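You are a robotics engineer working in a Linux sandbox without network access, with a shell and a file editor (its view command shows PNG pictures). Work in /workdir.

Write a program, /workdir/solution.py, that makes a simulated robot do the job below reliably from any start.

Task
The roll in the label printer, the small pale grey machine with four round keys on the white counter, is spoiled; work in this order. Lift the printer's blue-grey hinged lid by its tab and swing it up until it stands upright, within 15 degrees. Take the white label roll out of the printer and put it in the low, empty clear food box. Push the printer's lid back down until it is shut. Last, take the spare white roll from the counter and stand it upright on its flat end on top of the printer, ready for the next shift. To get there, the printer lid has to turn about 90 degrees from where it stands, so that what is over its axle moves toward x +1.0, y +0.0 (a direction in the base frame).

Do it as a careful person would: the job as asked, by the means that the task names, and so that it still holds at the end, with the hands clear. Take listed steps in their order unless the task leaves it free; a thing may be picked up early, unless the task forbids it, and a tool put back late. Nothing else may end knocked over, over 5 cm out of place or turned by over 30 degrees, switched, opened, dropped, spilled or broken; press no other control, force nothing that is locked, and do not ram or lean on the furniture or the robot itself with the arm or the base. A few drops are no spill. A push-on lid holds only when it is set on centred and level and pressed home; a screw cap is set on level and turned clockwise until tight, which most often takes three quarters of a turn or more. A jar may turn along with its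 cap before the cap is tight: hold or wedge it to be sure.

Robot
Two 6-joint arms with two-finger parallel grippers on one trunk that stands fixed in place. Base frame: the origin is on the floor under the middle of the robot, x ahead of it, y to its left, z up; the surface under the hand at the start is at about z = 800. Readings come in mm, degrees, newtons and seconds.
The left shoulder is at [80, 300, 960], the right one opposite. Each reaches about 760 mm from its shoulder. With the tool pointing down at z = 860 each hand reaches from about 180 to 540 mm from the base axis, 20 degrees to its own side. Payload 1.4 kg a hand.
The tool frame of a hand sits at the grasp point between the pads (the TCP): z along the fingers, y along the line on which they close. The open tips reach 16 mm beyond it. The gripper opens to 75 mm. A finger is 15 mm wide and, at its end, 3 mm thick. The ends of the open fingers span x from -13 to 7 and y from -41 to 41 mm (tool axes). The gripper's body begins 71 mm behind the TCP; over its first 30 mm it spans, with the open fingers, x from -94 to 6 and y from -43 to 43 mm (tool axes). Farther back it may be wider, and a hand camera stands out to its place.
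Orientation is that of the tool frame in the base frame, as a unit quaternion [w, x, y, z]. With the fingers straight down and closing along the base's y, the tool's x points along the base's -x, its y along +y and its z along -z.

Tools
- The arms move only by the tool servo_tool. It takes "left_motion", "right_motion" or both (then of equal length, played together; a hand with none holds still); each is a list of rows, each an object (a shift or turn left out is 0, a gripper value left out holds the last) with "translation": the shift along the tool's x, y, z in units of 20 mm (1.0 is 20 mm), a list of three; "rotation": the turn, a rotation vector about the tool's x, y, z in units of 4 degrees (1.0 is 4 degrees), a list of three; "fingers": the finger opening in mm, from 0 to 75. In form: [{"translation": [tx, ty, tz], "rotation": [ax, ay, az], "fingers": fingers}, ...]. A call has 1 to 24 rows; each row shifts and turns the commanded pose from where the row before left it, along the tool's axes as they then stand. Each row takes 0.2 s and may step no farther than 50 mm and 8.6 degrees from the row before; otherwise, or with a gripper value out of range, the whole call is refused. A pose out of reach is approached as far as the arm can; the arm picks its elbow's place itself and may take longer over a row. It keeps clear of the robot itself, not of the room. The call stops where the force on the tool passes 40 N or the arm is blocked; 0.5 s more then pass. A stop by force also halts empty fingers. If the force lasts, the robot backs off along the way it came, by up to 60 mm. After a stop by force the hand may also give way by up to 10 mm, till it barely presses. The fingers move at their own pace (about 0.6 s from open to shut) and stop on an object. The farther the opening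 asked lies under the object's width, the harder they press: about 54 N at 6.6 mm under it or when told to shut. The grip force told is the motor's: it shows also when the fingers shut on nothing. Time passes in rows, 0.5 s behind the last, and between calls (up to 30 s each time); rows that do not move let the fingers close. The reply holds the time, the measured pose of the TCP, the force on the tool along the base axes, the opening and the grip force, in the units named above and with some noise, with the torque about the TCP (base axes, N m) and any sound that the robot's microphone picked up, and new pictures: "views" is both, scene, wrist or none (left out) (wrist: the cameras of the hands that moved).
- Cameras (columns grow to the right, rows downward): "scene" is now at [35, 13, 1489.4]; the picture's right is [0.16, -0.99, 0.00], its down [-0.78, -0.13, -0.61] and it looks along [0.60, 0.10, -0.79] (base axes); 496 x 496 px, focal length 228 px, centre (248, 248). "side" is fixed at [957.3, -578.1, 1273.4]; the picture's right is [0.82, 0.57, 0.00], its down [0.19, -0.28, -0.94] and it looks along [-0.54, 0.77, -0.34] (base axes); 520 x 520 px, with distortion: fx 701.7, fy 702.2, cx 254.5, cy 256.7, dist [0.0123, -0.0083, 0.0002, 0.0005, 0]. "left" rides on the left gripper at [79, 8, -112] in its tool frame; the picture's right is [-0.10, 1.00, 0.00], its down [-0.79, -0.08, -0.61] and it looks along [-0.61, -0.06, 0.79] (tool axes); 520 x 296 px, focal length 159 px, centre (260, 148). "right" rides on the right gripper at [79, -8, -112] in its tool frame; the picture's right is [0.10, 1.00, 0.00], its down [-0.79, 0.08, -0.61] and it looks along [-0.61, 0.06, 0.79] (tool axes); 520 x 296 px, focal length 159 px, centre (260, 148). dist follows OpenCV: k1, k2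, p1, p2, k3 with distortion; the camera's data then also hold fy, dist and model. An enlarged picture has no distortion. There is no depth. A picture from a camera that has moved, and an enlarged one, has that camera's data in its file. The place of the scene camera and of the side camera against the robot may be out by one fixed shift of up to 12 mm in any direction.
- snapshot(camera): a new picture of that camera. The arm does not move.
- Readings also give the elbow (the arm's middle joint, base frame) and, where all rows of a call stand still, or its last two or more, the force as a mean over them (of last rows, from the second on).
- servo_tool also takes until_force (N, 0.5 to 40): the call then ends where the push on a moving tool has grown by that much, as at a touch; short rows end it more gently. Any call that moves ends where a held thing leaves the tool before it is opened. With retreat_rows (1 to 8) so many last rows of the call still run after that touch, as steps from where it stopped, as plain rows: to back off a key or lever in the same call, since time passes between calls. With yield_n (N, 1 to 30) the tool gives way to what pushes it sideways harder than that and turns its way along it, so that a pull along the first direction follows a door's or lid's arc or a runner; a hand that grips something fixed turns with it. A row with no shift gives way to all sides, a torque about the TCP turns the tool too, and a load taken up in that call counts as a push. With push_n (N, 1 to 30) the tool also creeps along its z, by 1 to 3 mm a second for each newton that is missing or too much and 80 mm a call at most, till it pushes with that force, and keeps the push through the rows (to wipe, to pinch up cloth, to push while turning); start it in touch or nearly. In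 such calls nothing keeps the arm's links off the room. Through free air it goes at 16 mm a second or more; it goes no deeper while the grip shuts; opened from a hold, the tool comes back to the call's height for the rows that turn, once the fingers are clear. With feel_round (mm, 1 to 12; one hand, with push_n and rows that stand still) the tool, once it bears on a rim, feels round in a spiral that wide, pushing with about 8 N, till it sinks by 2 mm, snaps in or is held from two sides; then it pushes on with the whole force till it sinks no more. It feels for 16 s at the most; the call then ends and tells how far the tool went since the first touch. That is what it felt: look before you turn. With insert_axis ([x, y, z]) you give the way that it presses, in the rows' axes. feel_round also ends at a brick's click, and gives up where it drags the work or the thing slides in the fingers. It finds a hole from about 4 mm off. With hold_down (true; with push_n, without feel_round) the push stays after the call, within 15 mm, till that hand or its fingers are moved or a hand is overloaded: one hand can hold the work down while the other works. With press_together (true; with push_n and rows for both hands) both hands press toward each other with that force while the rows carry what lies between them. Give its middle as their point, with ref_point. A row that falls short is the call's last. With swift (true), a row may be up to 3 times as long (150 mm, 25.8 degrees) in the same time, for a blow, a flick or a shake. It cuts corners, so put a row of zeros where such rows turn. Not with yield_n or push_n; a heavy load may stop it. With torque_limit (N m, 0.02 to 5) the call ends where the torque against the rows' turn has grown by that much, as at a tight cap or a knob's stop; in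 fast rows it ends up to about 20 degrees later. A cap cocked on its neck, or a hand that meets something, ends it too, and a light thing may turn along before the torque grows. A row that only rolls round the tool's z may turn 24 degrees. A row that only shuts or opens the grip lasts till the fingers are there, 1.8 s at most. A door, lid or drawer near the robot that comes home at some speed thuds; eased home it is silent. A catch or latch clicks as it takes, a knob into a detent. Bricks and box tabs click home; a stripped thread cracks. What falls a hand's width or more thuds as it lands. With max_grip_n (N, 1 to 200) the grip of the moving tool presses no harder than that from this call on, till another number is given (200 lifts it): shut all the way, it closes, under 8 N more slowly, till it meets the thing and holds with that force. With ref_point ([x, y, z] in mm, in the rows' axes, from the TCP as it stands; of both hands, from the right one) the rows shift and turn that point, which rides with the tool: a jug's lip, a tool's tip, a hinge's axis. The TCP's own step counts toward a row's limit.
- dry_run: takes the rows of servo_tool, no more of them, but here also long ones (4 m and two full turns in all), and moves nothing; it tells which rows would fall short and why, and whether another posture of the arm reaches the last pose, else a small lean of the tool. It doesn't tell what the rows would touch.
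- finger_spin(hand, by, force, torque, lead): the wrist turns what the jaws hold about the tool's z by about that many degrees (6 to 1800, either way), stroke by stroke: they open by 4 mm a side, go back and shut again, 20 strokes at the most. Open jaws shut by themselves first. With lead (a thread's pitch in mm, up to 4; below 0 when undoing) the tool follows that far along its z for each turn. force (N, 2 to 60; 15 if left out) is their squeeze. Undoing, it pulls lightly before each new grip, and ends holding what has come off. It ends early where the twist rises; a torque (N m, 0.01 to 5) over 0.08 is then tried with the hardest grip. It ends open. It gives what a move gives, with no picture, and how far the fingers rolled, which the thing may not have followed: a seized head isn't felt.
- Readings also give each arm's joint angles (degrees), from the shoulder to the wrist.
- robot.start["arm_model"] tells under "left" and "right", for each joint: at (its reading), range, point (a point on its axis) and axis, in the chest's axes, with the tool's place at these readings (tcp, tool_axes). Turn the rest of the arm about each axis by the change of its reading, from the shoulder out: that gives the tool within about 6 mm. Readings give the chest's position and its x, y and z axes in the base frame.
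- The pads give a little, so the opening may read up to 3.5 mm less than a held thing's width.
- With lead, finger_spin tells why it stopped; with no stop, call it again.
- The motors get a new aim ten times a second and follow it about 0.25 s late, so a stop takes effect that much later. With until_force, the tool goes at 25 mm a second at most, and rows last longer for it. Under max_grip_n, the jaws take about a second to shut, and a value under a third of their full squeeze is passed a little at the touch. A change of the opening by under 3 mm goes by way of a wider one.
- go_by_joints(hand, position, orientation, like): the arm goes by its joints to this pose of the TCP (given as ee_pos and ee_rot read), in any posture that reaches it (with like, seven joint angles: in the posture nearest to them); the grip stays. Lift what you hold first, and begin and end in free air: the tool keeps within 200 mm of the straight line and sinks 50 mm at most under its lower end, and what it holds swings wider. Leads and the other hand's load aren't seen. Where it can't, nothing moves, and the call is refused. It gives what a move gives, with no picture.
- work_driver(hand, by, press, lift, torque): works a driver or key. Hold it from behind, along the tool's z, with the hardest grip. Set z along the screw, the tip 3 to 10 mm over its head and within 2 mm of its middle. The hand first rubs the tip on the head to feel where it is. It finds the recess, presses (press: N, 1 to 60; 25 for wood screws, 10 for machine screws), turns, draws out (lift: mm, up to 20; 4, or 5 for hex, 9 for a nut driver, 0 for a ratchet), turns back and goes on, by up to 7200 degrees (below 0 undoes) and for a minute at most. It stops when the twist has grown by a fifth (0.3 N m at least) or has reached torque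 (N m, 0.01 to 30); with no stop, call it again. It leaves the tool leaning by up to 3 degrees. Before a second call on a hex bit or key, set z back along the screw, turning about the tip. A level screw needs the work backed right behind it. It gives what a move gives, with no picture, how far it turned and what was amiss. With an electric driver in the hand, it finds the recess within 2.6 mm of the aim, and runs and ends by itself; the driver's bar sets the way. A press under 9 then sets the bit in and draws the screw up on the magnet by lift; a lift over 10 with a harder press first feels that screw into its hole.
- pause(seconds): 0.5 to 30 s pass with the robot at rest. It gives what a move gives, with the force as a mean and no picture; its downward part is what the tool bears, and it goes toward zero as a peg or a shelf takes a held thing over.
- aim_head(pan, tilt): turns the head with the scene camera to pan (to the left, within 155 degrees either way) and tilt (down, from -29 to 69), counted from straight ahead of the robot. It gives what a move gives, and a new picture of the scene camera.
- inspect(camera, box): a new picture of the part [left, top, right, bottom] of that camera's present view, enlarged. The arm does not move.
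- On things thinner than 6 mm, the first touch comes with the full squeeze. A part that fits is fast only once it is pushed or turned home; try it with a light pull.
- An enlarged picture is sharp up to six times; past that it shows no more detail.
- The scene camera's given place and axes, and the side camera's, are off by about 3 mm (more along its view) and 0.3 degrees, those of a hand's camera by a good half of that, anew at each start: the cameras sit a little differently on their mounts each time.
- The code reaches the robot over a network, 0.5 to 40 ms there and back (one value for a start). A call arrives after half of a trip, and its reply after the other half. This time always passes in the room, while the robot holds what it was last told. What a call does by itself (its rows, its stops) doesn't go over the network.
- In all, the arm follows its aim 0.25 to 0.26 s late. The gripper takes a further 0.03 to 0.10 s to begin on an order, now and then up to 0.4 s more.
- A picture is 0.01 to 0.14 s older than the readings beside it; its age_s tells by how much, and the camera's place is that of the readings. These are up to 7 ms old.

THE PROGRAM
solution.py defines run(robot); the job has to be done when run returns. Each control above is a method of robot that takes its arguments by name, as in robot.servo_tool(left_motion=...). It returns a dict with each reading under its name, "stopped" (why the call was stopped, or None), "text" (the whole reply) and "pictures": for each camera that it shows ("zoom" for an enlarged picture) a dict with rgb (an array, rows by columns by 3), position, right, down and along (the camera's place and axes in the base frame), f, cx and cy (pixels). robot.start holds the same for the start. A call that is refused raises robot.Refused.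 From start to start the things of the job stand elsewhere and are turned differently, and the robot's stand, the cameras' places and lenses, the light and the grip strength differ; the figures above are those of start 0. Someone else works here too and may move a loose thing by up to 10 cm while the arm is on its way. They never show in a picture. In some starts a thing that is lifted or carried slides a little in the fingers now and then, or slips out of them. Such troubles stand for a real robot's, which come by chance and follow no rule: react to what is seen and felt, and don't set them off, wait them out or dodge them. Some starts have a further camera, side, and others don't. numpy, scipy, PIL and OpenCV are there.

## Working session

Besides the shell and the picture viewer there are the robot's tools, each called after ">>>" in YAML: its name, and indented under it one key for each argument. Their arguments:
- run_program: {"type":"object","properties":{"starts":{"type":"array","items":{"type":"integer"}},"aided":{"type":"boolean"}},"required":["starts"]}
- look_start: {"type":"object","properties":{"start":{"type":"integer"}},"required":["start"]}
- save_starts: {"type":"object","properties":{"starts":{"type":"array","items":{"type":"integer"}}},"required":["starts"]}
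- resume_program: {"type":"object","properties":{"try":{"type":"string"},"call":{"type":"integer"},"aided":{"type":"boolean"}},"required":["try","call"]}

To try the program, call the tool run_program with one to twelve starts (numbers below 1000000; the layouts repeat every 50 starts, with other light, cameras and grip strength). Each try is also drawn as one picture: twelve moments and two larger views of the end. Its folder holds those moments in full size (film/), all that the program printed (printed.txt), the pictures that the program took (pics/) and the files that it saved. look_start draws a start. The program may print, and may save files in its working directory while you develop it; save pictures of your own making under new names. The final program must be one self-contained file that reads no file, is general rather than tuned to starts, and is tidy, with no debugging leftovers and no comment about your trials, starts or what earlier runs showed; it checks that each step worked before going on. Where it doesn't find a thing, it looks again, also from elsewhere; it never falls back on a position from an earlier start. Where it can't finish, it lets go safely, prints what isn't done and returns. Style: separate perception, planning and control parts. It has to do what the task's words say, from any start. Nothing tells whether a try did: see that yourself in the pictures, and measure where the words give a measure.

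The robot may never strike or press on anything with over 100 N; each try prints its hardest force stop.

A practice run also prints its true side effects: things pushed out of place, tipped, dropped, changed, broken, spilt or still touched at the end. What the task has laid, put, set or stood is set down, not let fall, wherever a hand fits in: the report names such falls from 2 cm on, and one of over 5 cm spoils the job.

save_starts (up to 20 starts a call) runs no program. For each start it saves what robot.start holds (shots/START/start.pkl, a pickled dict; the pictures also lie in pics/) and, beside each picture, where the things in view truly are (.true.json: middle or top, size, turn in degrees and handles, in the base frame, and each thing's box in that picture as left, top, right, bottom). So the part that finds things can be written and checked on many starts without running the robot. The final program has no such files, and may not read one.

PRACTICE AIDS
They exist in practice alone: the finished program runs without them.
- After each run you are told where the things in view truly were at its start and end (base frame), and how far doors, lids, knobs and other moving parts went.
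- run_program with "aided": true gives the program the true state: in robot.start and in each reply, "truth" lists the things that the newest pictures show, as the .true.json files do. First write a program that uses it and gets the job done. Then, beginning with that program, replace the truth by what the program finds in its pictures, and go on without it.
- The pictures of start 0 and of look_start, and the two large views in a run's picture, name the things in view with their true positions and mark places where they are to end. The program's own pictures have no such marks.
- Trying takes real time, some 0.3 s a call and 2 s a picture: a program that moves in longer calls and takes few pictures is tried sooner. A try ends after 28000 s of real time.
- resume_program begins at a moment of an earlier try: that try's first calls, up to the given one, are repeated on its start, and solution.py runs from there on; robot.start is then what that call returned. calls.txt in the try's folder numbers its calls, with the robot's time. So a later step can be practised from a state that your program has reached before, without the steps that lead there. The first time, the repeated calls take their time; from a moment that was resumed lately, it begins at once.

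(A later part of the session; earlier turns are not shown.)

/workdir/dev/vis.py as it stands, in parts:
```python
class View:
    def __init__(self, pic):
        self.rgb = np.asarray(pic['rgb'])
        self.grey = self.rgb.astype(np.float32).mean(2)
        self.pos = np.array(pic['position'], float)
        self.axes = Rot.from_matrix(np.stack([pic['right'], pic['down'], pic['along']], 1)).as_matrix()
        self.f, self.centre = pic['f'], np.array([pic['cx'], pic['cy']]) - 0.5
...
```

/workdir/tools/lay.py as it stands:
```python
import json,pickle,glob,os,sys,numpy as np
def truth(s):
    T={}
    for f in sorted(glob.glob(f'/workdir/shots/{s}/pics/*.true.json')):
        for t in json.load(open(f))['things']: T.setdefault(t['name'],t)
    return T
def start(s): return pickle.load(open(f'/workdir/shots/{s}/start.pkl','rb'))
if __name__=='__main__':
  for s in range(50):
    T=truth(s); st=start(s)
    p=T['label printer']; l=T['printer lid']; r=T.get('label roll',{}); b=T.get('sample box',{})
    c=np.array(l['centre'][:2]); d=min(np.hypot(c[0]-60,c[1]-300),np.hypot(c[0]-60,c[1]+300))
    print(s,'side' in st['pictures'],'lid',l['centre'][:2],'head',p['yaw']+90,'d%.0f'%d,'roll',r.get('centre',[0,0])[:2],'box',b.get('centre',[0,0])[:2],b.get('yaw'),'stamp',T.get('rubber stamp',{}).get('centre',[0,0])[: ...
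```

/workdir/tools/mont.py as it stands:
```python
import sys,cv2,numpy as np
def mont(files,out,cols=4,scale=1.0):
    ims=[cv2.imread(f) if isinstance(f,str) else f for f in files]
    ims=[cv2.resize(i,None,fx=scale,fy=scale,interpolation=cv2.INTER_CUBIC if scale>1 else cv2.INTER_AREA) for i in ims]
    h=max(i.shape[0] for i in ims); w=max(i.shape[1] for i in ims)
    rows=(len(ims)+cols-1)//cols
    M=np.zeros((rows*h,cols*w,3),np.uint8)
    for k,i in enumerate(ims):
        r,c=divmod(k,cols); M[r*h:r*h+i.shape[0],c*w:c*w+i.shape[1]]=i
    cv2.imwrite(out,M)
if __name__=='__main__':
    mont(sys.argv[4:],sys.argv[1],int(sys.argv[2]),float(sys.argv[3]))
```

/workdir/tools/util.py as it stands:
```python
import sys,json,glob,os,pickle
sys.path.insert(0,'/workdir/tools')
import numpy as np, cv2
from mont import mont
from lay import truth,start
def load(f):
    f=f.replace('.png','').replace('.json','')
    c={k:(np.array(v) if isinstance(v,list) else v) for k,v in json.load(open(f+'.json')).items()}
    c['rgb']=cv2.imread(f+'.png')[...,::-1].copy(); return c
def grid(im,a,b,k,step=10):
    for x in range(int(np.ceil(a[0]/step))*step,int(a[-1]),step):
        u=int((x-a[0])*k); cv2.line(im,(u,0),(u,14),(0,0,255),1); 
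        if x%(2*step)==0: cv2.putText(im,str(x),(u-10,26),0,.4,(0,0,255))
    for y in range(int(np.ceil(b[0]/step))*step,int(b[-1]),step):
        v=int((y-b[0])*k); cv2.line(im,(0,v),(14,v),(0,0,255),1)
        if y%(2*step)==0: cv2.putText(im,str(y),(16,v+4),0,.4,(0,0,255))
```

```bash
cd /workdir; mkdir -p src; cat > src/00_head.py <<'E'
"""Change the roll of a label printer with two arms.

Parts: geometry and kinematics, perception, planning, control, and the job itself.
Lengths are in mm and angles in degrees. The world frame is the base frame as the scene
camera sees it; each arm is calibrated into that frame by looking at the printer's key panel.
"""
import math
from collections import namedtuple

import cv2
import numpy as np
from scipy.optimize import least_squares
from scipy.spatial.transform import Rotation


class Trouble(Exception):
    """A step could not be done."""


# ======================================================================================
# Geometry
# ======================================================================================

X, Y, Z = np.eye(3)
SIDES = {"left": 1, "right": -1}


def vec(*values):
    return np.array(values, float)


def unit(v):
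    return v / (np.linalg.norm(v, axis=-1, keepdims=True) + 1e-12)


def turn(rotvec):
    """Rotation matrices from rotation vectors in degrees."""
    rotvec = np.asarray(rotvec, float)
    flat = Rotation.from_rotvec(rotvec.reshape(-1, 3), degrees=True).as_matrix()
    return flat.reshape(rotvec.shape[:-1] + (3, 3))


def about(axis, angle):
    return turn(np.asarray(angle, float)[..., None] * axis)


def rotvec_of(R):
    return Rotation.from_matrix(R).as_rotvec(degrees=True)


def apply(R, v):
    return np.einsum("...ij,...j->...i", R, v)


def bearing(v):
    return np.degrees(np.arctan2(v[..., 1], v[..., 0]))


class Pose(namedtuple("Pose", "p R")):
    """A rigid frame, or an array of frames."""

    def __mul__(self, other):
        return Pose(self.at(other.p), self.R @ other.R)

    def inverse(self):
        back = np.swapaxes(self.R, -1, -2)
        return Pose(-apply(back, self.p), back)

    def at(self, point):
        return self.p + apply(self.R, point)

    def local(self, point):
        return self.inverse().at(point)

    def carry(self, points):
        """A list of points placed by every frame of the array."""
        return self.p[..., None, :] + points @ np.swapaxes(self.R, -1, -2)

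    def shifted(self, shift):
        return Pose(self.p + shift, self.R)

    def pick(self, index):
        return Pose(self.p[index], self.R[index])

    def toward(self, other, share):
        return Pose(self.p + (other.p - self.p) * share,
                    self.R @ turn(rotvec_of(self.R.T @ other.R) * share))

    def gap(self, other):
        """Distance and angle to another frame."""
        return np.linalg.norm(other.p - self.p), np.linalg.norm(rotvec_of(self.R.T @ other.R))


def stack(poses):
    return Pose(np.array([q.p for q in poses]), np.array([q.R for q in poses]))


def standing(x, y, z, heading=0.0):
    """Upright frames."""
    x, y, z, heading = np.broadcast_arrays(x, y, z, heading)
    return Pose(np.stack([x, y, z], -1).astype(float), about(Z, heading))


def tool_axes(heading, tilt, roll=0.0):
    """The tool pointing down, then tilted toward the heading, then rolled about itself."""
    return about(Z, heading) @ about(-Y, tilt) @ np.diag([-1.0, 1.0, -1.0]) @ about(Z, roll)


# ======================================================================================
# Kinematics
# ======================================================================================

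UPPER_ARM, FOREARM, FOREARM_BEND, WRIST_LINK = 264.0, 252.2, math.radians(13.76), 74.0
SHOULDER_OFFSET, HAND_LENGTH, HAND_OFFSET = 20.0, 166.4, 44.0
JOINT_LOW = vec(-148, -88, 2, -88, 2, -118)
JOINT_HIGH = vec(173, 118, 175, 88, 178, 118)


def arm_foot(side):
    return vec(60, 300 * SIDES[side], 960)


def arm_plane(azimuth):
    """The normal of the arm's plane, and the direction in it at an angle from straight up."""
    out = np.stack([np.cos(azimuth), np.sin(azimuth), 0 * azimuth], -1)
    return np.cross(Z, out), lambda a: np.sin(a)[..., None] * out + np.cos(a)[..., None] * Z


def skeleton(side, joints):
    """Shoulder, elbow, wrist pitch and wrist yaw points, and the tool's pose."""
    sign, q = SIDES[side], np.moveaxis(np.radians(joints), -1, 0)
    normal, along = arm_plane(-sign * q[0])
    pitch = q[1] + q[2] + q[3]
    shoulder = arm_foot(side) + SHOULDER_OFFSET * along(0 * pitch + math.pi / 2)
    elbow = shoulder + UPPER_ARM * along(q[1])
    wrist = elbow + FOREARM * along(q[1] + q[2] - FOREARM_BEND)
    hand = wrist + WRIST_LINK * along(pitch)
    yaw, roll = (sign * (q[4] - math.pi / 2))[..., None], (-sign * q[5])[..., None]
    z, under = np.cos(yaw) * along(pitch) + np.sin(yaw) * normal, along(pitch + math.pi / 2)
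    x = np.cos(roll) * under + np.sin(roll) * np.cross(z, under)
    tool = Pose(hand + HAND_LENGTH * z + HAND_OFFSET * x, np.stack([x, np.cross(z, x), z], -1))
    return np.stack([shoulder, elbow, wrist, hand], -2), tool


def forward(side, joints):
    return skeleton(side, joints)[1]


def inverse(side, tool):
    """Joint angles for tool poses, and how many mm the arm could still stretch."""
    sign, x, z = SIDES[side], tool.R[..., :, 0], tool.R[..., :, 2]
    hand = tool.p - HAND_LENGTH * z - HAND_OFFSET * x - arm_foot(side)
    azimuth = np.arctan2(hand[..., 1], hand[..., 0])
    normal, along = arm_plane(azimuth)
    outward = (z * along(0 * azimuth + math.pi / 2)).sum(-1)
    pitch = (np.arctan2(outward, z[..., 2]) + math.pi / 4) % (2 * math.pi) - math.pi / 4
    out = np.hypot(hand[..., 0], hand[..., 1]) - SHOULDER_OFFSET - WRIST_LINK * np.sin(pitch)
    up = hand[..., 2] - WRIST_LINK * np.cos(pitch)
    span = np.hypot(out, up)
    bend = np.arccos(np.clip((span ** 2 - UPPER_ARM ** 2 - FOREARM ** 2) / (2 * UPPER_ARM * FOREARM), -1, 1))
    lean = np.arctan2(out, up) - np.arctan2(FOREARM * np.sin(bend), UPPER_ARM + FOREARM * np.cos(bend))
    under = along(pitch + math.pi / 2)
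    roll = np.arctan2((x * np.cross(z, under)).sum(-1), (x * under).sum(-1))
    yaw = math.pi / 2 + sign * np.arcsin(np.clip((z * normal).sum(-1), -1, 1))
    elbow = bend + FOREARM_BEND
    joints = np.stack([-sign * azimuth, lean, elbow, pitch - lean - elbow, yaw, -sign * roll], -1)
    return np.degrees(joints), UPPER_ARM + FOREARM - span


class ArmModel:
    """Maps an arm's readings to the world: joint offsets, a shift, and sag at the shoulder."""

    PRIOR_MEAN = vec(0, 0, 0, 0, 0, 0, 0, 0, 0, 0.7)
    PRIOR_SPREAD = vec(0.7, 0.7, 1.0, 2.5, 2.0, 2.5, 14, 14, 8, 0.4)

    def __init__(self, side):
        self.side, self.errors, self.sightings = side, self.PRIOR_MEAN.copy(), []

    @staticmethod
    def _offsets(joints, errors):
        links = np.cumsum(np.radians(joints[..., 1:4]), -1) - vec(0, FOREARM_BEND, 0)
        load = np.sin(links) @ vec(0.45, 0.35, 0.2)
        return errors[:6] + (errors[9] * load)[..., None] * vec(0, 1, 0, 0, 0, 0)

    def pose(self, joints, errors=None):
        errors = self.errors if errors is None else errors
        return forward(self.side, joints + self._offsets(joints, errors)).shifted(errors[6:9])

    def joints(self, tool):
        """Joint readings that put the tool at world poses, and the stretch left."""
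        joints, spare = inverse(self.side, tool.shifted(-self.errors[6:9]))
        return joints - self._offsets(joints, self.errors), spare

    def freedom(self, tool):
        """How far the poses are from the arm's limits, in degrees or mm; negative beyond them."""
        joints, spare = self.joints(tool)
        inside = np.minimum(joints - JOINT_LOW, JOINT_HIGH - joints).min(-1)
        return np.minimum(inside, spare * 0.5 - 3)

    def to_world(self, reading):
        return self.pose(inverse(self.side, reading)[0])

    def to_reading(self, tool):
        return forward(self.side, self.joints(tool)[0])

    def learn(self, reading, in_tool, in_world, covariance):
        """Refit to one more sighting of a landmark, known in the world and seen from the tool."""
        weight = np.linalg.inv(np.linalg.cholesky(covariance + np.diag([0.6] * 3 + [0.25] * 3) ** 2))
        self.sightings.append((inverse(self.side, reading)[0], in_tool, in_world, weight))
        fit = least_squares(self._misfit, self.errors, loss="soft_l1", f_scale=2.0, x_scale=self.PRIOR_SPREAD)
        self.errors = fit.x

    def _misfit(self, errors):
        parts = [(errors - self.PRIOR_MEAN) / self.PRIOR_SPREAD]
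        for joints, in_tool, in_world, weight in self.sightings:
            off = in_world.inverse() * self.pose(joints, errors) * in_tool
            parts.append(weight @ np.concatenate([off.p, rotvec_of(off.R)]))
        return np.concatenate(parts)


E
cat > src/10_things.py <<'E'
# ======================================================================================
# The things of the job
# ======================================================================================

COUNTER = 800.0

# The printer's frame: origin in the middle of its key panel, x toward the hinge, z up.
PANEL_HEIGHT = COUNTER + 85.0
HINGE = vec(166, 0, 3)
HALF_WIDTH = 85.0
FRONT, BAY_START = -56.0, 55.0
PANEL = (-49.1, 48.4, 78.0)                 # the dark plate: from x, to x, half width
DISPLAY = (12.6, 37.8, 5.3, 70.9)           # each window: from x, to x, from |y|, to |y|
KEY_X, KEY_YS, KEY_TOP = -17.0, (-56.25, -18.75, 18.75, 56.25), 3.3
KEY_RING = (8.1, 10.35)

# The lid's frame: origin on the hinge, axes as the printer's while the lid is shut.
LID_LENGTH, LID_HALF_THICK = 110.0, 2.5
TAB_X, TAB_HALF_THICK, TAB_HALF_WIDTH, TAB_TOP = -104.0, 4.0, 25.0, 21.0

ROLL_RADIUS, ROLL_LENGTH, CORE_RADIUS = 27.0, 58.0, 8.0
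BOX_HALF, BOX_HEIGHT = vec(81, 45), 61.0

# The hand, in the tool's frame.
HAND_CAMERA = vec(79, 0, -112)
FINGER_OUTLINE = [(6.5, 14, 3), (-7, 14, 3), (-20, 0, 4.5), (-33, -15, 6), (-50, -34, 14), (-80, -52, 22),
                  (-96, -57, 25), (-96, -68, 25), (6.5, -68, 25), (6.5, -54, 24), (6.5, -15, 6)]  # x, z, thickness


def lid_frame(printer, angle):
    angle = np.asarray(angle, float)
    return printer * Pose(HINGE + 0 * angle[..., None], about(Y, angle))


E
cat > src/20_see.py <<'E'
# ======================================================================================
# Perception
# ======================================================================================

class View:
    """A picture with its camera placed in the world. What the hand hides reads as NaN."""

    def __init__(self, picture, correction=None):
        self.rgb = np.asarray(picture["rgb"]).astype(np.float32)
        axes = np.stack([picture["right"], picture["down"], picture["along"]], 1)
        self.camera = Pose(np.array(picture["position"], float), Rotation.from_matrix(axes).as_matrix())
        if correction is not None:
            self.camera = correction * self.camera
        self.focal, self.centre = picture["f"], vec(picture["cx"], picture["cy"]) - 0.5
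        self.grey = self.rgb.mean(2)
        self.hidden = np.zeros(self.grey.shape, np.uint8)

    def project(self, points):
        d = (points - self.camera.p) @ self.camera.R
        return self.centre + self.focal * d[..., :2] / np.maximum(d[..., 2:], 1.0)

    def on_level(self, pixels, height):
        """Where the rays through pixels meet a level plane."""
        flat = (pixels - self.centre) / self.focal
        rays = np.concatenate([flat, np.ones_like(flat[..., :1])], -1) @ self.camera.R.T
        return self.camera.p + rays * ((height - self.camera.p[2]) / rays[..., 2:])

    def pixels_per_mm(self, point):
        return self.focal / np.linalg.norm(point - self.camera.p)

    def hide(self, points):
        """Mask the convex solid spanned by these points."""
        ahead = points[(points - self.camera.p) @ self.camera.R[:, 2] > 10]
        if len(ahead) > 2:
            hull = cv2.convexHull(np.clip(self.project(ahead), -5000, 5000).astype(np.int32))
            cv2.fillConvexPoly(self.hidden, hull, 1)

    def smooth(self, blur, image=None):
        image = self.grey if image is None else image
        shown = (self.hidden == 0).astype(np.float32)
        weight = cv2.GaussianBlur(shown, (0, 0), blur)
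        out = cv2.GaussianBlur(image * shown, (0, 0), blur) / (weight + 1e-6)
        return np.where(shown > 0, out, np.nan).astype(np.float32)

    @staticmethod
    def sample(image, pixels):
        flat = pixels.reshape(-1, 2).astype(np.float32)
        padded = np.concatenate([flat, np.zeros((-len(flat) % 2048, 2), np.float32)]).reshape(-1, 2048, 2)
        values = cv2.remap(image, padded, None, cv2.INTER_LINEAR, borderValue=(np.nan,) * 3)
        return values.reshape((-1,) + image.shape[2:])[:len(flat)].reshape(pixels.shape[:-1] + image.shape[2:])


# ---- Edge models: rows of (point, tangent, direction toward the brighter side) ----

def line_edges(start, end, bright, gap=4.0):
    start, end = vec(*start), vec(*end)
    count = max(3, int(np.linalg.norm(end - start) / gap))
    points = start + np.linspace(0.05, 0.95, count)[:, None] * (end - start)
    return np.stack(np.broadcast_arrays(points, unit(end - start), vec(*bright)), 1)


def dark_rectangle_edges(x0, x1, y0, y1):
    return np.concatenate([line_edges((x0, y0, 0), (x0, y1, 0), -X), line_edges((x1, y0, 0), (x1, y1, 0), X),
                           line_edges((x0, y0, 0), (x1, y0, 0), -Y), line_edges((x0, y1, 0), (x1, y1, 0), Y)])


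def circle_edges(centre, radius, outward, count):
    out = apply(about(Z, np.arange(count) * 360 / count), X)
    return np.stack([centre + radius * out, np.cross(Z, out), outward * out], 1)


PANEL_EDGES = np.concatenate(
    [dark_rectangle_edges(PANEL[0], PANEL[1], -PANEL[2], PANEL[2]), dark_rectangle_edges(*DISPLAY),
     dark_rectangle_edges(DISPLAY[0], DISPLAY[1], -DISPLAY[3], -DISPLAY[2])]
    + [circle_edges(vec(KEY_X, y, KEY_TOP), radius, outward, 10)
       for y in KEY_YS for radius, outward in zip(KEY_RING, (1, -1))])

Fit = namedtuple("Fit", "pose support covariance")


def nudged(pose, change):
    """Poses shifted and turned in their own axes by six numbers each."""
    return pose * Pose(change[..., :3], turn(change[..., 3:]))


def edge_frames(view, edges, pose):
    """Pixels of edge points, the unit normals toward their bright side, and pixels per mm along these."""
    points = pose.carry(edges[:, 0])
    pixels = view.project(points)
    normal = unit(view.project(points + edges[:, 1] @ pose.R.T) - pixels)[:, ::-1] * vec(1, -1)
    scale = ((view.project(points + edges[:, 2] @ pose.R.T) - pixels) * normal).sum(1)
    return pixels, normal * np.sign(scale)[:, None], np.abs(scale)


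def find_edges(view, image, pixels, normal, reach):
    """The steepest rise of brightness within reach of each pixel: its place and its strength."""
    steps = np.linspace(-1, 1, 25)
    offsets, rows = steps * reach[:, None], np.arange(len(pixels))
    n, t = normal[:, None], normal[:, None, ::-1] * vec(-1, 1)
    at = pixels[:, None] + offsets[..., None] * n
    rise = np.mean([view.sample(image, at + 0.7 * n + k * t) - view.sample(image, at - 0.7 * n + k * t)
                    for k in (-1.5, 0, 1.5)], 0)
    shown, rise = np.isfinite(rise).all(1), np.nan_to_num(rise)
    best = np.argmax(rise * (1 - 0.4 * steps ** 2), 1)
    near = np.abs(offsets - offsets[rows, best][:, None]) < np.maximum(1.5, reach / 6)[:, None]
    weight = np.maximum(rise - 0.6 * rise[rows, best][:, None], 0) * near
    place = (weight * offsets).sum(1) / (weight.sum(1) + 1e-9)
    strength = np.where((best > 0) & (best < len(steps) - 1), rise[rows, best], 0)
    return pixels + place[:, None] * normal, np.where(shown, strength, np.nan)


def fit_edges(view, image, edges, pose, spread, reaches, faintest):
    """Refine a pose on the picture's edges. Support is the share of the visible edges that agree."""
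    change, prior = np.zeros(6), np.diag(np.asarray(spread, float) ** -2)
    for reach in reaches:
        pixels, normal, scale = edge_frames(view, edges, nudged(pose, change))
        found, strength = find_edges(view, image, pixels, normal, np.maximum(reach * scale, 1.5))
        usable = np.nan_to_num(strength) > faintest

        def misfit(c):
            return ((view.project(nudged(pose, c).carry(edges[:, 0])) - found) * normal).sum(-1)

        for _ in range(4):
            off = misfit(change)
            slope = (misfit(change + 0.01 * np.eye(6)) - off).T / 0.01
            weight = 4 * usable / (1 + (off / np.maximum(0.25 * reach * scale, 0.3)) ** 2) ** 2
            information = slope.T @ (weight[:, None] * slope) + prior
            change = change - np.linalg.solve(information, slope.T @ (weight * off) + prior @ change)
    agree = usable & (np.abs(misfit(change)) < np.maximum(0.6 * scale, 0.7))
    support = agree.sum() / max(np.isfinite(strength).sum(), 0.55 * len(edges))
    return Fit(nudged(pose, change), support, 4 * np.linalg.inv(information))


def correlation(values, pattern):
    """Correlation of each row of values with the pattern; rows that are mostly hidden score low."""
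    shown = np.isfinite(values)
    count = shown.sum(-1, keepdims=True) + 1e-9
    values = np.nan_to_num(values)
    a = (values - values.sum(-1, keepdims=True) / count) * shown
    b = (pattern - (pattern * shown).sum(-1, keepdims=True) / count) * shown
    score = (a * b).sum(-1) / np.sqrt((a * a).sum(-1) * (b * b).sum(-1) + 1e-6)
    return score * np.clip(count[..., 0] / (0.55 * len(pattern)), 0, 1)


# ---- The printer ----

def panel_pattern(blur, gap):
    """Points on the printer's top and how bright they look through a blur."""
    x, y = np.meshgrid(np.arange(FRONT - 20, BAY_START + 20), np.arange(-HALF_WIDTH - 20, HALF_WIDTH + 21))
    tone = np.full(x.shape, 0.85)
    plate = (x > PANEL[0]) & (x < PANEL[1]) & (abs(y) < PANEL[2])
    tone[plate] = 0.38
    tone[plate & (x > KEY_X - 27) & (x < KEY_X - 14) & (abs(y) < 70)] = 0.52
    tone[(x > DISPLAY[0]) & (x < DISPLAY[1]) & (abs(y) > DISPLAY[2]) & (abs(y) < DISPLAY[3])] = 0.02
    tone[(x > BAY_START + 1) & (abs(y) < HALF_WIDTH)] = 0.45
    for key_y in KEY_YS:
        tone[np.hypot(x - KEY_X, y - key_y) < 11] = 0.3
    keep = ((x % gap == 0) & (y % gap == 0) & (x >= FRONT - blur) & (x <= BAY_START)
            & (abs(y) <= HALF_WIDTH + blur))
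    return np.stack([x[keep], y[keep], 0 * x[keep]], 1), cv2.GaussianBlur(tone, (0, 0), blur)[keep]


def panel_scores(view, poses, blur, gap):
    points, tone = panel_pattern(blur, gap)
    image = view.smooth(0.7 * blur * view.pixels_per_mm(poses.p.mean(0)))
    batches = np.array_split(np.arange(len(poses.p)), len(poses.p) // 4000 + 1)
    return np.concatenate([correlation(view.sample(image, view.project(poses.pick(b).carry(points))), tone)
                           for b in batches])


def fit_panel(view, guess, spread):
    """The printer's pose near a guess: a shrinking random search on brightness, then the edges."""
    image = view.smooth(0.6, 255 * (view.grey / 255) ** 1.2)
    random, spread, fits = np.random.default_rng(0), np.asarray(spread, float), []
    for _ in range(4):
        mean, shape = np.zeros(6), np.diag(spread)
        for blur in (6, 5, 4, 3, 2.5, 2, 1.5, 1.5):
            changes = mean + random.normal(size=(1200, 6)) @ shape.T
            scores = panel_scores(view, nudged(guess, changes), blur, 7) - 0.003 * ((changes / spread) ** 2).sum(1)
            best = changes[np.argsort(-scores)[:30]]
            mean, shape = best.mean(0), np.linalg.cholesky(1.5 * np.cov(best.T) + np.diag(spread / 100) ** 2)
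        fits.append(fit_edges(view, image, PANEL_EDGES, nudged(guess, mean), 3 * spread, (3, 2, 1.2, 1.2), 4))
        if fits[-1].support > 0.8:
            break
    return max(fits, key=lambda fit: fit.support)


def search_panel(view, region):
    """The likeliest pose of the printer in a region (x from, x to, y from, y to) of the counter."""
    x, y, heading = np.meshgrid(np.arange(*region[:2], 8), np.arange(*region[2:], 8), np.arange(-180, 180, 10))
    poses = standing(x.ravel(), y.ravel(), PANEL_HEIGHT, heading.ravel())
    poses = poses.pick(np.argsort(-panel_scores(view, poses, 6, 14))[:400])
    return poses.pick(np.argmax(panel_scores(view, poses, 4, 5)))


def hand_solids(opening):
    """Corner points of the fingers and of the gripper's body, in the tool's frame."""
    body = np.array([(x, y, z) for x in (-96, 7) for y in (-45, 45) for z in (-64, -100)], float)
    solids = [body]
    for sign in (1, -1):
        for part in (FINGER_OUTLINE[:4] + FINGER_OUTLINE[-1:], FINGER_OUTLINE[3:]):
            solids.append(np.array([(x + 2.5 * np.sign(x), sign * (opening / 2 + y), z + 2)
                                    for x, z, thick in part for y in (-2.5, thick + 4)]))
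    return solids


E
cat > /tmp/t.py <<'E'
exec(open('/workdir/tools/util.py').read())
for f in ('00_head','10_things','20_see'): exec(open(f'/workdir/src/{f}.py').read())
import time
np.set_printoptions(precision=1,suppress=True,linewidth=200)
def reading(r,side):
    w,x,y,z=r[side+'_ee_rot']; return Pose(vec(*r[side+'_ee_pos']),Rotation.from_quat([x,y,z,w]).as_matrix())
for run in ('007_start9','007_start3'):
    lid,out=pickle.load(open(f'/workdir/runs/{run}/cal.pkl','rb')); ims=[]
    v=View(out[0][1]); t=time.time(); g=search_panel(View(start(int(run[9:]))['pictures']['scene']),(300,700,-250,250)); f=fit_panel(v,g,(8,8,6,.3,.3,4)); print(time.time()-t,g.p,f.pose.p,f.support,f.pose.at(HINGE),lid['pivot'])
    P=standing(*f.pose.p[:2],885,bearing(f.pose.R[:,0])); M={s:ArmModel(s) for s in SIDES}
    for side,pic,r,*_ in out[1:]:
        m=M[side]; rd=reading(r,side); tool=m.to_world(rd); v=View(pic,tool*rd.inverse())
        for s in hand_solids(75): v.hide(tool.carry(s))
        t=time.time(); f=fit_panel(v,P,(14,14,10,3,3,3) if not m.sightings else (5,5,4,1,1,1))
        seen=tool.inverse()*f.pose; true=P*seen.inverse()
        print(side[0],'%.2f'%f.support,true.p-tool.p,'|',end=' ')
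        if f.support>.6: m.learn(rd,seen,P,f.covariance)
        im=v.rgb[...,::-1].astype(np.uint8).copy(); im[v.hidden>0,2]+=60
        for q in v.project(f.pose.carry(PANEL_EDGES[:,0])): cv2.circle(im,tuple(np.round(q).astype(int)),1,(0,0,255),-1)
        ims.append(im)
    print(time.time()-t,[m.errors for m in M.values()])
mont(ims[15:17],'/workdir/view/a.png',2)
E
python3 /tmp/t.py
```

```text
3.4279849529266357 [380.  62. 885.] [378.6  61.8 888. ] 1.0 [544.3  71.4 892.2] [550.0, 65.0, 888.0]
l 0.98 [ -0.6  17.5 -16. ] | l 0.99 [-1.4 -3.4  1.4] | l 0.94 [0.8 0.5 1.9] | l 0.95 [ 0.2 -1.3 -1.7] | l 0.98 [-2.7  0.4 -0.6] | l 0.83 [-1.5 -0.5 -2.2] | l 0.99 [ 1.3  2.9 -0.9] | l 0.99 [ 1.1  0.1 -0.3] | l 1.00 [ 1.7  1.4 -0.6] | l 0.90 [ 2.4 -2.4 -1.8] | l 0.98 [-0.8  0.1 -0.2] | l 0.99 [-1.2 -1.1  0.9] | l 0.95 [ 0.6 -1.2  0.2] | l 1.00 [-0.5  0.5  0.7] | l 0.98 [0.6 0.7 0. ] | l 0.94 [-1.1  1.4 -2.6] | r 0.94 [-6.1  7.1 -1. ] | r 0.93 [2.9 2.3 2.4] | r 0.61 [ 5.5  8.9 -6.6] | r 0.84 [-4.4 -2.4 -1. ] | r 0.91 [ 2.  -3.4  0.8] | r 0.87 [-2.9  0.1 -1.6] | r 0.98 [-2.1  0.9 -0.7] | r 0.90 [-1.1  0.3  0.6] | r 0.88 [ 0.7 -2.1 -3. ] | r 0.88 [-2.6  0.7 -0.6] | r 0.98 [-1.9 -0.7 -1.8] | r 0.98 [-0.8  0.3  0.2] | r 0.91 [0.9 0.1 2.3] | r 0.96 [1.2 0.8 0.4] | r 0.97 [0.3 0.6 1.3] | r 0.88 [-1.7 -0.   0.3] | 0.6782333850860596 [array([-0.4,  0.3,  0.9,  3.2, -0.9, -1.9,  8.7,  5. ,  1.3,  0.2]), array([ 0.4, -0.3,  0.4, -0.5,  1.1, -3.3, -7.1,  9.2,  1. ,  0.7])]
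1.764389991760254 [436.  -2. 885.] [436.6  -4.6 888.4] 1.0 [602.5   0.2 892.5] [605.0, -3.0, 888.0]
l 0.98 [-7.4  2.7  5. ] | l 0.93 [-1.6 -3.8  0.3] | l 0.86 [2.1 1.1 0.8] | l 0.85 [-0.7 -1.4 -1.8] | l 0.94 [-3.3 -1.3 -0.1] | l 0.80 [ 1.2  2.4 -3.2] | l 0.98 [1.1 1.9 0.5] | l 0.99 [ 1.1 -0.7  0.2] | l 1.00 [ 2.3  1.  -0.1] | l 0.96 [-0.5  0.3  0.1] | l 0.95 [-1.3 -1.   0.7] | l 0.91 [ 0.8 -1.3  0.1] | l 0.98 [0.3 1.3 0.4] | l 0.99 [ 1.1  0.9 -0.4] | l 0.89 [ 0.2  1.4 -1. ] | l 0.89 [-1.1  0.1 -0.8] | r 0.91 [-2.9  2.8  4.8] | r 0.87 [-0.3  0.3 -0.8] | r 0.81 [-2.8  0.7 -1.4] | r 0.92 [ 0.5 -1.6  0.2] | r 0.94 [-3.   1.1 -1.6] | r 0.88 [-1.9  0.6 -1.1] | r 0.99 [-1.9  0.8 -0.2] | r 0.89 [-0.8  1.1  0.2] | r 0.85 [ 0.  -2.3 -1.9] | r 0.85 [-1.7  1.4 -0.5] | r 0.97 [-1.4 -0.1 -1.2] | r 0.98 [-0.6  0.6 -0.3] | r 0.88 [1.1 1.2 0.7] | r 0.96 [-2.3  0.5 -0.4] | r 0.97 [0.5 1.1 1.9] | r 0.97 [0.7 0.3 1.3] | 0.49948573112487793 [array([ -0.5,  -0.2,   1.4,  -2.2,   0. ,  -2.2, -11.2,  -1.1,   6.4,   0. ]), array([-0.3, -0.2,  0.4, -0.9, -1.2, -0.5, -7.1,  1.1,  1.2,  0.3])]
```

View /workdir/view/a.png

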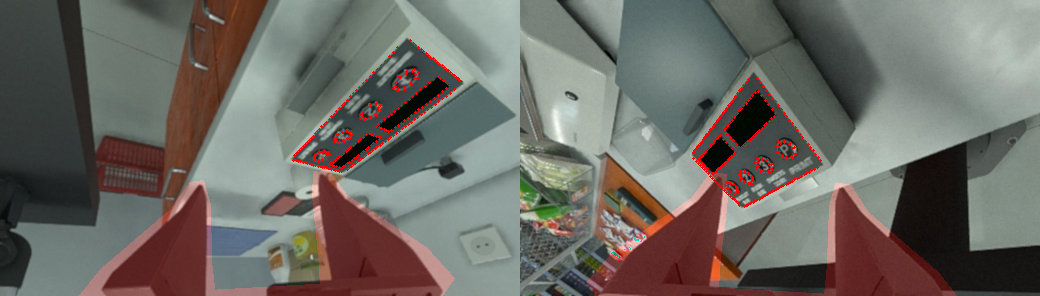

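```bash
cd /workdir; cat > src/40_ctl.py <<'E'
# ======================================================================================
# Control
# ======================================================================================

ROW_SHIFT, ROW_TURN, ROWS_PER_CALL = 20.0, 4.0, 24
FREE_STEP, NEAR_STEP, FINE_STEP = 30.0, 8.0, 4.0
OPEN = 75.0


def spread_out(start, waypoints, step):
    """Poses along straight lines through the waypoints, no farther apart than a step."""
    poses = []
    for end in waypoints:
        distance, angle = start.gap(end)
        count = max(1, math.ceil(max(distance / step, angle / min(7.0, 1.0 + step / 4))))
        poses += [start.toward(end, k / count) for k in range(1, count + 1)]
        start = end
    return poses


class Arm:
    """Moves one arm through world poses and keeps its latest readings."""

    def __init__(self, robot, side):
        self.robot, self.side, self.model = robot, side, ArmModel(side)
        self.reply = robot.start
        self.command = self.reading()       # the servo's own aim, in the readings' frame
        self.aim = self.pose()              # where the tool should be, in the world
        self.trim = np.zeros(3)             # lead of the command that makes up for friction

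    def value(self, name):
        return self.reply[f"{self.side}_{name}"]

    def reading(self):
        w, x, y, z = self.value("ee_rot")
        return Pose(vec(*self.value("ee_pos")), Rotation.from_quat([x, y, z, w]).as_matrix())

    def pose(self):
        return self.model.to_world(self.reading())

    def joints(self):
        return inverse(self.side, self.reading())[0]

    def width(self):
        return self.value("grip_width")

    def _send(self, commands, fingers=None, **options):
        """Run commanded poses, one a row. Returns why the arm stopped, if it did."""
        for first in range(0, len(commands), ROWS_PER_CALL):
            rows = []
            for command in commands[first:first + ROWS_PER_CALL]:
                step = self.command.inverse() * command
                rows.append({"translation": (step.p / ROW_SHIFT).tolist(),
                             "rotation": (rotvec_of(step.R) / ROW_TURN).tolist()})
                if fingers is not None:
                    rows[-1]["fingers"] = float(fingers)
                self.command = command
            self.reply = self.robot.servo_tool(**{f"{self.side}_motion": rows}, **options)
            if self.reply["stopped"]:
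                self.command, self.aim, self.trim = self.reading(), self.pose(), np.zeros(3)
                return self.reply["stopped"]
        return None

    def follow(self, waypoints, step=FREE_STEP, **options):
        """Move through world poses. Returns why the arm stopped early, if it did."""
        targets = [self.model.to_reading(pose).shifted(self.trim) for pose in waypoints]
        self.aim = waypoints[-1]
        return self._send(spread_out(self.command, targets, step), **options)

    def move(self, waypoints, step=FREE_STEP, **options):
        """Move through world poses where nothing should be in the way."""
        stopped = self.follow(waypoints, step, **options)
        if stopped:
            raise Trouble(f"the {self.side} arm was stopped: {stopped}")

    def settle(self, tolerance=1.2, tries=4, axes=np.eye(3)):
        """Lead the command until the soft joints have brought the tool to its aim."""
        for _ in range(tries):
            miss = (self.aim.p - self.pose().p) @ axes.T @ axes
            if np.linalg.norm(miss) < tolerance:
                break
            self.trim = np.clip(self.trim + miss, -10, 10)
            self.move([self.aim, self.aim], FINE_STEP)

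    def set_fingers(self, opening, rows=4, **options):
        self._send([self.command] * rows, opening, **options)

    def grip(self, force):
        """Shut the fingers with a limited force. Returns the width that they hold."""
        self.set_fingers(0, 7, max_grip_n=force)
        return self.width()

    def look(self, box=(70, 0, 450, 216)):
        """An enlarged picture of the hand camera, placed in the world, with the hand masked."""
        self._send([self.command] * 2)
        tool = self.pose()
        picture = self.robot.inspect(camera=self.side, box=list(box))["pictures"]["zoom"]
        view = View(picture, tool * self.reading().inverse())
        for solid in hand_solids(self.width()):
            view.hide(tool.carry(solid))
        return view


E
cat > dev/xlib.py <<'E'
import pickle
np.set_printoptions(precision=1,suppress=True,linewidth=200)
LOG=open('log.txt','w')
def log(*a): print(*a,file=LOG,flush=True)
def thing(r,name): return [t for t in r['truth'] if t['name']==name]
def zoom(robot,cam,P,half):
    v=View(robot.start['pictures'][cam]); u,w=v.project(np.array(P,float))
    return robot.inspect(camera=cam,box=[int(u-half),int(w-half),int(u+half),int(w+half)])
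def show(a,tag): log(tag,a.side[0],'miss',a.pose().p-a.aim.p,rotvec_of(a.pose().R@a.aim.R.T),'F',a.value('wrist_force'),'w',a.width(),a.value('grasp_force'),a.reply['stopped'] or '',[l for l in a.reply['text'].split('\n') if 'sound' in l.lower() or 'heard' in l.lower()])
def jway(a,goal):
    q0=a.model.joints(a.aim)[0]; q1=a.model.joints(goal)[0]; n=max(1,int(np.abs(q1-q0).max()/4))
    return [a.model.pose(q0+(q1-q0)*k/n) for k in range(1,n)]+[goal]
def true_printer(robot):
    l=thing(robot.start,'printer lid')[0]; h=bearing(vec(*l['axis']))-90
    return standing(*l['pivot'][:2],885,h)*Pose(vec(-166,0,0),np.eye(3))
def calib(a,P,n=3,seed=0):
    rng=np.random.default_rng(seed); sg=SIDES[a.side]; k=0
    while k<n:
        T=Pose(P.p+[rng.uniform(-100,100),rng.uniform(-50,150)*sg,rng.uniform(70,130)],tool_axes(rng.uniform(-70,10)*sg,rng.uniform(15,45),rng.uniform(-50,50)))
        cam=T.at(HAND_CAMERA); d=T.R.T@(P.p-cam)
        if a.model.freedom(T)<6 or cam[2]<990 or d[2]<0 or not(-0.45<d[0]/d[2]<-0.2) or abs(d[1]/d[2])>0.3 or np.linalg.norm(d)>240: continue
        a.move(jway(a,T)); v=a.look(); f=fit_panel(v,P,(14,14,10,3,3,3) if k==0 else (5,5,4,1,1,1)); seen=a.pose().inverse()*f.pose
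        log('cal',f.support,(P*seen.inverse()).p-a.pose().p)
        a.model.learn(a.reading(),seen,P,f.covariance); a.aim=a.model.to_world(a.command); k+=1
def lift_arms(A):
    for s,a in A.items(): a.move([a.aim.shifted(100*Z)])
E
cat > dev/e5.py <<'E'
def run(robot):
    A={s:Arm(robot,s) for s in SIDES}; lift_arms(A); P=true_printer(robot); a=A['right']; calib(a,P,4)
    head=bearing(P.R[:,0])
    def now(tag,half=85):
        r=zoom(robot,'side',P.at(vec(120,0,40)),half); show(a,tag); log('   lid',[t['now'] for t in thing(r,'printer lid')],[t['centre'] for t in thing(r,'label printer')])
    def at(th,tilt):
        R=tool_axes(head,tilt); return Pose(lid_frame(P,th).at(vec(-105,0,17))-R@vec(1,0,8),R)
    a.move(jway(a,at(0,36).shifted(40*Z))); a.settle(); a.move([at(0,36)],NEAR_STEP); a.settle(); now('at',40)
    a.grip(12); now('grip',40)
    a.move([at(t,36) for t in range(4,61,4)],NEAR_STEP); now('60')
    for t in (75,90,96):
        a.move([at(k,36) for k in np.linspace(t-6,t,3)],NEAR_STEP); now(str(t))
    a.set_fingers(75); now('open')
    a.move([a.aim.shifted(-a.aim.R[:,2]*50)],NEAR_STEP); robot.pause(seconds=3); now('off')
    R=tool_axes(head,25); a.move(jway(a,Pose(P.at(vec(30,0,120)),R))); a.look(); a.look((160,0,360,113))
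    R=tool_axes(head,15); a.move(jway(a,Pose(P.at(vec(70,0,70)),R))); a.look(); a.look((160,0,360,113))
    a.move(jway(a,Pose(vec(380,-300,1040),tool_axes(0,25))))
    zoom(robot,'scene',P.at(vec(100,0,0)),45); r=zoom(robot,'scene',P.at(vec(110,0,-30)),28); log([t for t in r['truth'] if 'roll' in t['name'] or 'lid' in t['name']])
    now('in',100)
    def hook(th,tilt=50):
        R=tool_axes(head,tilt); return Pose(lid_frame(P,th).at(vec(-110,-55,2.5))-R@vec(6.5,0,2),R)
    a.set_fingers(0); a.move(jway(a,hook(110).shifted(30*Z))); a.move([hook(110)],NEAR_STEP); now('hook')
    for t in range(100,35,-6):
        a.move([hook(t)],FINE_STEP); now('h%d'%t)
    a.move([a.aim.shifted(40*Z)])
E
cat > b.sh <<'E'
#!/bin/bash
cd /workdir; cat src/00_head.py src/10_things.py src/20_see.py $(ls src/3*.py 2>/dev/null) src/40_ctl.py "$@" > solution.py; python3 -m py_compile solution.py
E
chmod +x b.sh; ./b.sh dev/xlib.py dev/e5.py
```

```text
(no output)
```

>>> run_program:
  starts: [34]
  aided: true

```text
start 34: the program ran to its end; ended at 90 s after 79 calls; force stops 0; side effects: none; picture: runs/008_start34/film.png
truly, at the start (base frame, mm): printer lid middle [485.0, 13.0, 889.0], turned to -0.0 degrees (shut 0.0, open 105.0); sample box middle [455.0, 242.0, 830.0], turned 117.0 degrees; label roll middle [478.0, -339.0, 829.0], turned -174.0 degrees; label printer middle [434.0, -27.0, 842.0], turned -52.0 degrees; print key middle [421.0, -108.0, 887.0], slid to -0.0 (shut 0.0, open 2.0); ink pad middle [600.0, -380.0, 808.0], turned -90.0 degrees; rubber stamp middle [600.0, -240.0, 839.0], turned -90.0 degrees; sweets price key middle [398.0, -78.0, 887.0], slid to -0.0 (shut 0.0, open 2.0); rusk price key middle [376.0, -48.0, 887.0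], slid to -0.0 (shut 0.0, open 2.0); biscuit price key middle [353.0, -18.0, 887.0], slid to -0.0 (shut 0.0, open 2.0); empty roll core middle [675.0, -195.0, 808.0], turned -150.0 degrees; shop scale tare button middle [696.0, 210.0, 864.0], slid to -0.0 (shut 0.0, open 2.0); old price card middle [697.0, -390.0, 800.0], turned -90.0 degrees; left counter drawer middle [520.0, 110.0, 645.0], slid to 0.0 (shut 0.0, open 380.0); scan key middle [515.0, 610.0, 829.0], slid to -0.0 (shut 0.0, open 2.0); price checker middle [530.0, 610.0, 814.0], turned -90.0 degrees
truly, at the end (base frame, mm): printer lid middle [485.0, 13.0, 889.0], turned to -0.0 degrees (shut 0.0, open 105.0); sample box middle [455.0, 242.0, 830.0], turned 117.0 degrees; label roll middle [478.0, -339.0, 829.0], turned -174.0 degrees; label printer middle [434.0, -27.0, 842.0], turned -52.0 degrees; print key middle [421.0, -108.0, 887.0], slid to -0.0 (shut 0.0, open 2.0); sweets price key middle [398.0, -78.0, 887.0], slid to -0.0 (shut 0.0, open 2.0); rusk price key middle [376.0, -48.0, 887.0], slid to -0.0 (shut 0.0, open 2.0); biscuit price key middle [353.0, -18.0, 887.0], slid to -0.0 (shut 0.0, open 2.0); label printer cord middle [672.0, -102.0, 813.0]; rubber stamp middle [600.0, -240.0, 839.0], turned -90.0 degrees; empty roll core middle [675.0, -195.0, 808.0], turned -150.0 degrees; shop scale tare button middle [696.0, 210.0, 864.0], slid to -0.0 (shut 0.0, open 2.0); label printer plug middle [820.0, -100.0, 821.0], turned -90.0 degrees; scan key middle [515.0, 610.0, 829.0], slid to -0.0 (shut 0.0, open 2.0); price checker middle [530.0, 610.0, 814.0], turned -90.0 degrees; left counter drawer middle [520.0, 110.0, 645.0], slid to 0.0 (shut 0.0, open 380.0)
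truly, parts that move: printer lid turns from 0 (shut) to 105 (open) degrees: -0 at the start, -0 to 81.7 on the way, -0 at the end; print key slides from 0 (shut) to 2 (open) mm: -0 at the start, -0 to -0 on the way, -0 at the end; sweets price key slides from 0 (shut) to 2 (open) mm: -0 at the start, -0 to -0 on the way, -0 at the end; rusk price key slides from 0 (shut) to 2 (open) mm: -0 at the start, -0 to -0 on the way, -0 at the end; biscuit price key slides from 0 (shut) to 2 (open) mm: -0 at the start, -0 to -0 on the way, -0 at the end; shop scale tare button slides from 0 (shut) to 2 (open) mm: -0 at the start, -0 to -0 on the way, -0 at the end; left counter drawer slides from 0 (shut) to 380 (open) mm: 0 at the start, 0 to 0 on the way, 0 at the end; scan key slides from 0 (shut) to 2 (open) mm: -0 at the start, -0 to -0 on the way, -0 at the end
```

```bash
cd /workdir; d=$(ls -d runs/*_start34 | tail -1); cut -c1-700 $d/log.txt | paste -sd' ' | sed 's/ \[\]   *lid/ lid/g; s/ \([a-z0-9]* r miss\)/\n\1/g'; python3 tools/mont.py view/a.png 4 0.75 $(ls $d/pics/*zoom*.png | sed -n '5,12p;13p;15p;17,18p')
```

```text
cal 0.916058394160584 [ 3.4 -7.  -3.1] cal 0.9965986394557823 [-0.2  0.8  0. ] cal 0.9925925925925926 [-1.2  0.5 -0.3] cal 0.9825174825174825 [-1.9  2.5 -0.9]
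at r miss [ 0.8  0.2 -0.6] [ 0.2 -0.2  0.2] F [-0.7, 0.0, 1.7] w 75.0 0.0  lid [-0.0] [[434.0, -27.0, 842.0]]
grip r miss [ 2.3 -1.1 -3.6] [ 0.1 -0.6 -0.2] F [-2.4, -1.2, -0.4] w 50.0 10.6  lid [0.1] [[434.0, -27.0, 842.0]]
60 r miss [-4.2 -5.9 -7. ] [-1.   1.2 -0.1] F [-7.4, -5.9, -3.3] w 50.0 10.4  lid [55.9] [[434.0, -27.0, 842.0]]
75 r miss [-1.9 -4.9 -4.5] [-0.3  0.5 -0.1] F [-1.2, -0.3, -1.6] w 50.0 10.4  lid [72.5] [[434.0, -27.0, 842.0]]
90 r miss [-12.5 -13.5  -2.9] [ 0.8 -0.9 -0.1] F [-8.3, -5.7, -1.3] w 50.0 10.9  lid [79.3] [[434.0, -27.0, 842.0]]
96 r miss [-17.3 -16.9  -0.7] [ 1.3 -1.6 -0.2] F [-2.2, -1.6, 3.7] w 50.0 10.5  lid [81.7] [[434.0, -27.0, 842.0]]
open r miss [-17.7 -17.4  -4.3] [ 1.  -1.3 -0.2] F [4.0, 2.4, 0.8] w 75.0 0.0  ['heard: click']    lid [-0.0] [[434.0, -27.0, 842.0]]
off r miss [-12.8 -13.6 -29.8] [-0.3  0.5 -0.2] F [5.8, 4.6, 1.5] w 75.0 0.1  lid [-0.0] [[434.0, -27.0, 842.0]] [{'name': 'printer lid', 'centre': [485.0, 13.0, 889.0], 'handles': [[450.0, -15.0, 901.0]], 'moves': 'turns', 'axis': [-0.61, 0.79, 0.0], 'pivot': [532.0, 49.0, 888.0], 'now': -0.0, 'shut_open': [0.0, 105.0]}, {'name': 'label roll', 'centre': [478.0, -339.0, 829.0], 'size': [54.0, 54.0, 58.0], 'yaw': -174.0, 'tilt': 0, 'foot_top_z': [800.0, 858.0]}, {'name': 'empty roll core', 'centre': [675.0, -195.0, 808.0], 'size': [16.0, 16.0, 58.0], 'yaw': -150.0, 'tilt': 90, 'foot_top_z': [800.0, 816.0]}]
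in r miss [ 2.2 -2.4 -8.4] [-0.2  0.6  0.5] F [5.0, 0.2, 3.4] w 75.0 0.1  lid [-0.0] [[434.0, -27.0, 842.0]]
hook r miss [  2.6  -5.4 -15.7] [-0.6  1.1 -0.7] F [13.7, 7.9, 3.1] w 0.0 13.1  lid [-0.0] [[434.0, -27.0, 842.0]]
h100 r miss [  2.1  -3.1 -15.9] [-0.5  0.9 -0.6] F [9.3, 5.8, 2.9] w 0.0 13.3  lid [-0.0] [[434.0, -27.0, 842.0]]
h94 r miss [  0.4  -2.4 -15.7] [-0.5  0.9 -0.6] F [7.1, 4.1, 1.8] w 0.0 13.5  lid [-0.0] [[434.0, -27.0, 842.0]]
h88 r miss [  0.8  -1.7 -13.8] [-0.5  0.9 -0.5] F [7.0, 4.2, 1.5] w 0.0 13.2  lid [-0.0] [[434.0, -27.0, 842.0]]
h82 r miss [ -0.2  -1.6 -13.4] [-0.5  0.9 -0.3] F [6.3, 4.4, 1.9] w 0.0 12.9  lid [-0.0] [[434.0, -27.0, 842.0]]
h76 r miss [  0.5  -1.4 -12.9] [-0.4  0.9 -0.4] F [5.3, 3.3, 1.6] w 0.0 13.4  lid [-0.0] [[434.0, -27.0, 842.0]]
h70 r miss [  0.9  -0.6 -14.4] [-0.4  0.9 -0.4] F [6.8, 4.2, 1.2] w 0.0 13.3  lid [-0.0] [[434.0, -27.0, 842.0]]
h64 r miss [  0.6  -1.1 -14.1] [-0.4  0.9 -0.4] F [8.5, 6.4, 2.5] w 0.0 13.4  lid [-0.0] [[434.0, -27.0, 842.0]]
h58 r miss [  1.2  -0.  -13.5] [-0.4  0.9 -0.4] F [4.9, 3.0, 0.8] w 0.0 13.0  lid [-0.0] [[434.0, -27.0, 842.0]]
h52 r miss [  1.5  -1.3 -13.6] [-0.3  0.8 -0.4] F [7.3, 5.6, 1.4] w 0.0 12.9  lid [-0.0] [[434.0, -27.0, 842.0]]
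h46 r miss [  0.3  -2.2 -13.7] [-0.3  0.8 -0.4] F [5.0, 2.6, 1.0] w 0.0 13.5  lid [-0.0] [[434.0, -27.0, 842.0]]
h40 r miss [  1.   -2.1 -12.3] [-0.3  0.8 -0.4] F [5.3, 3.4, 1.2] w 0.0 13.0  lid [-0.0] [[434.0, -27.0, 842.0]]
```

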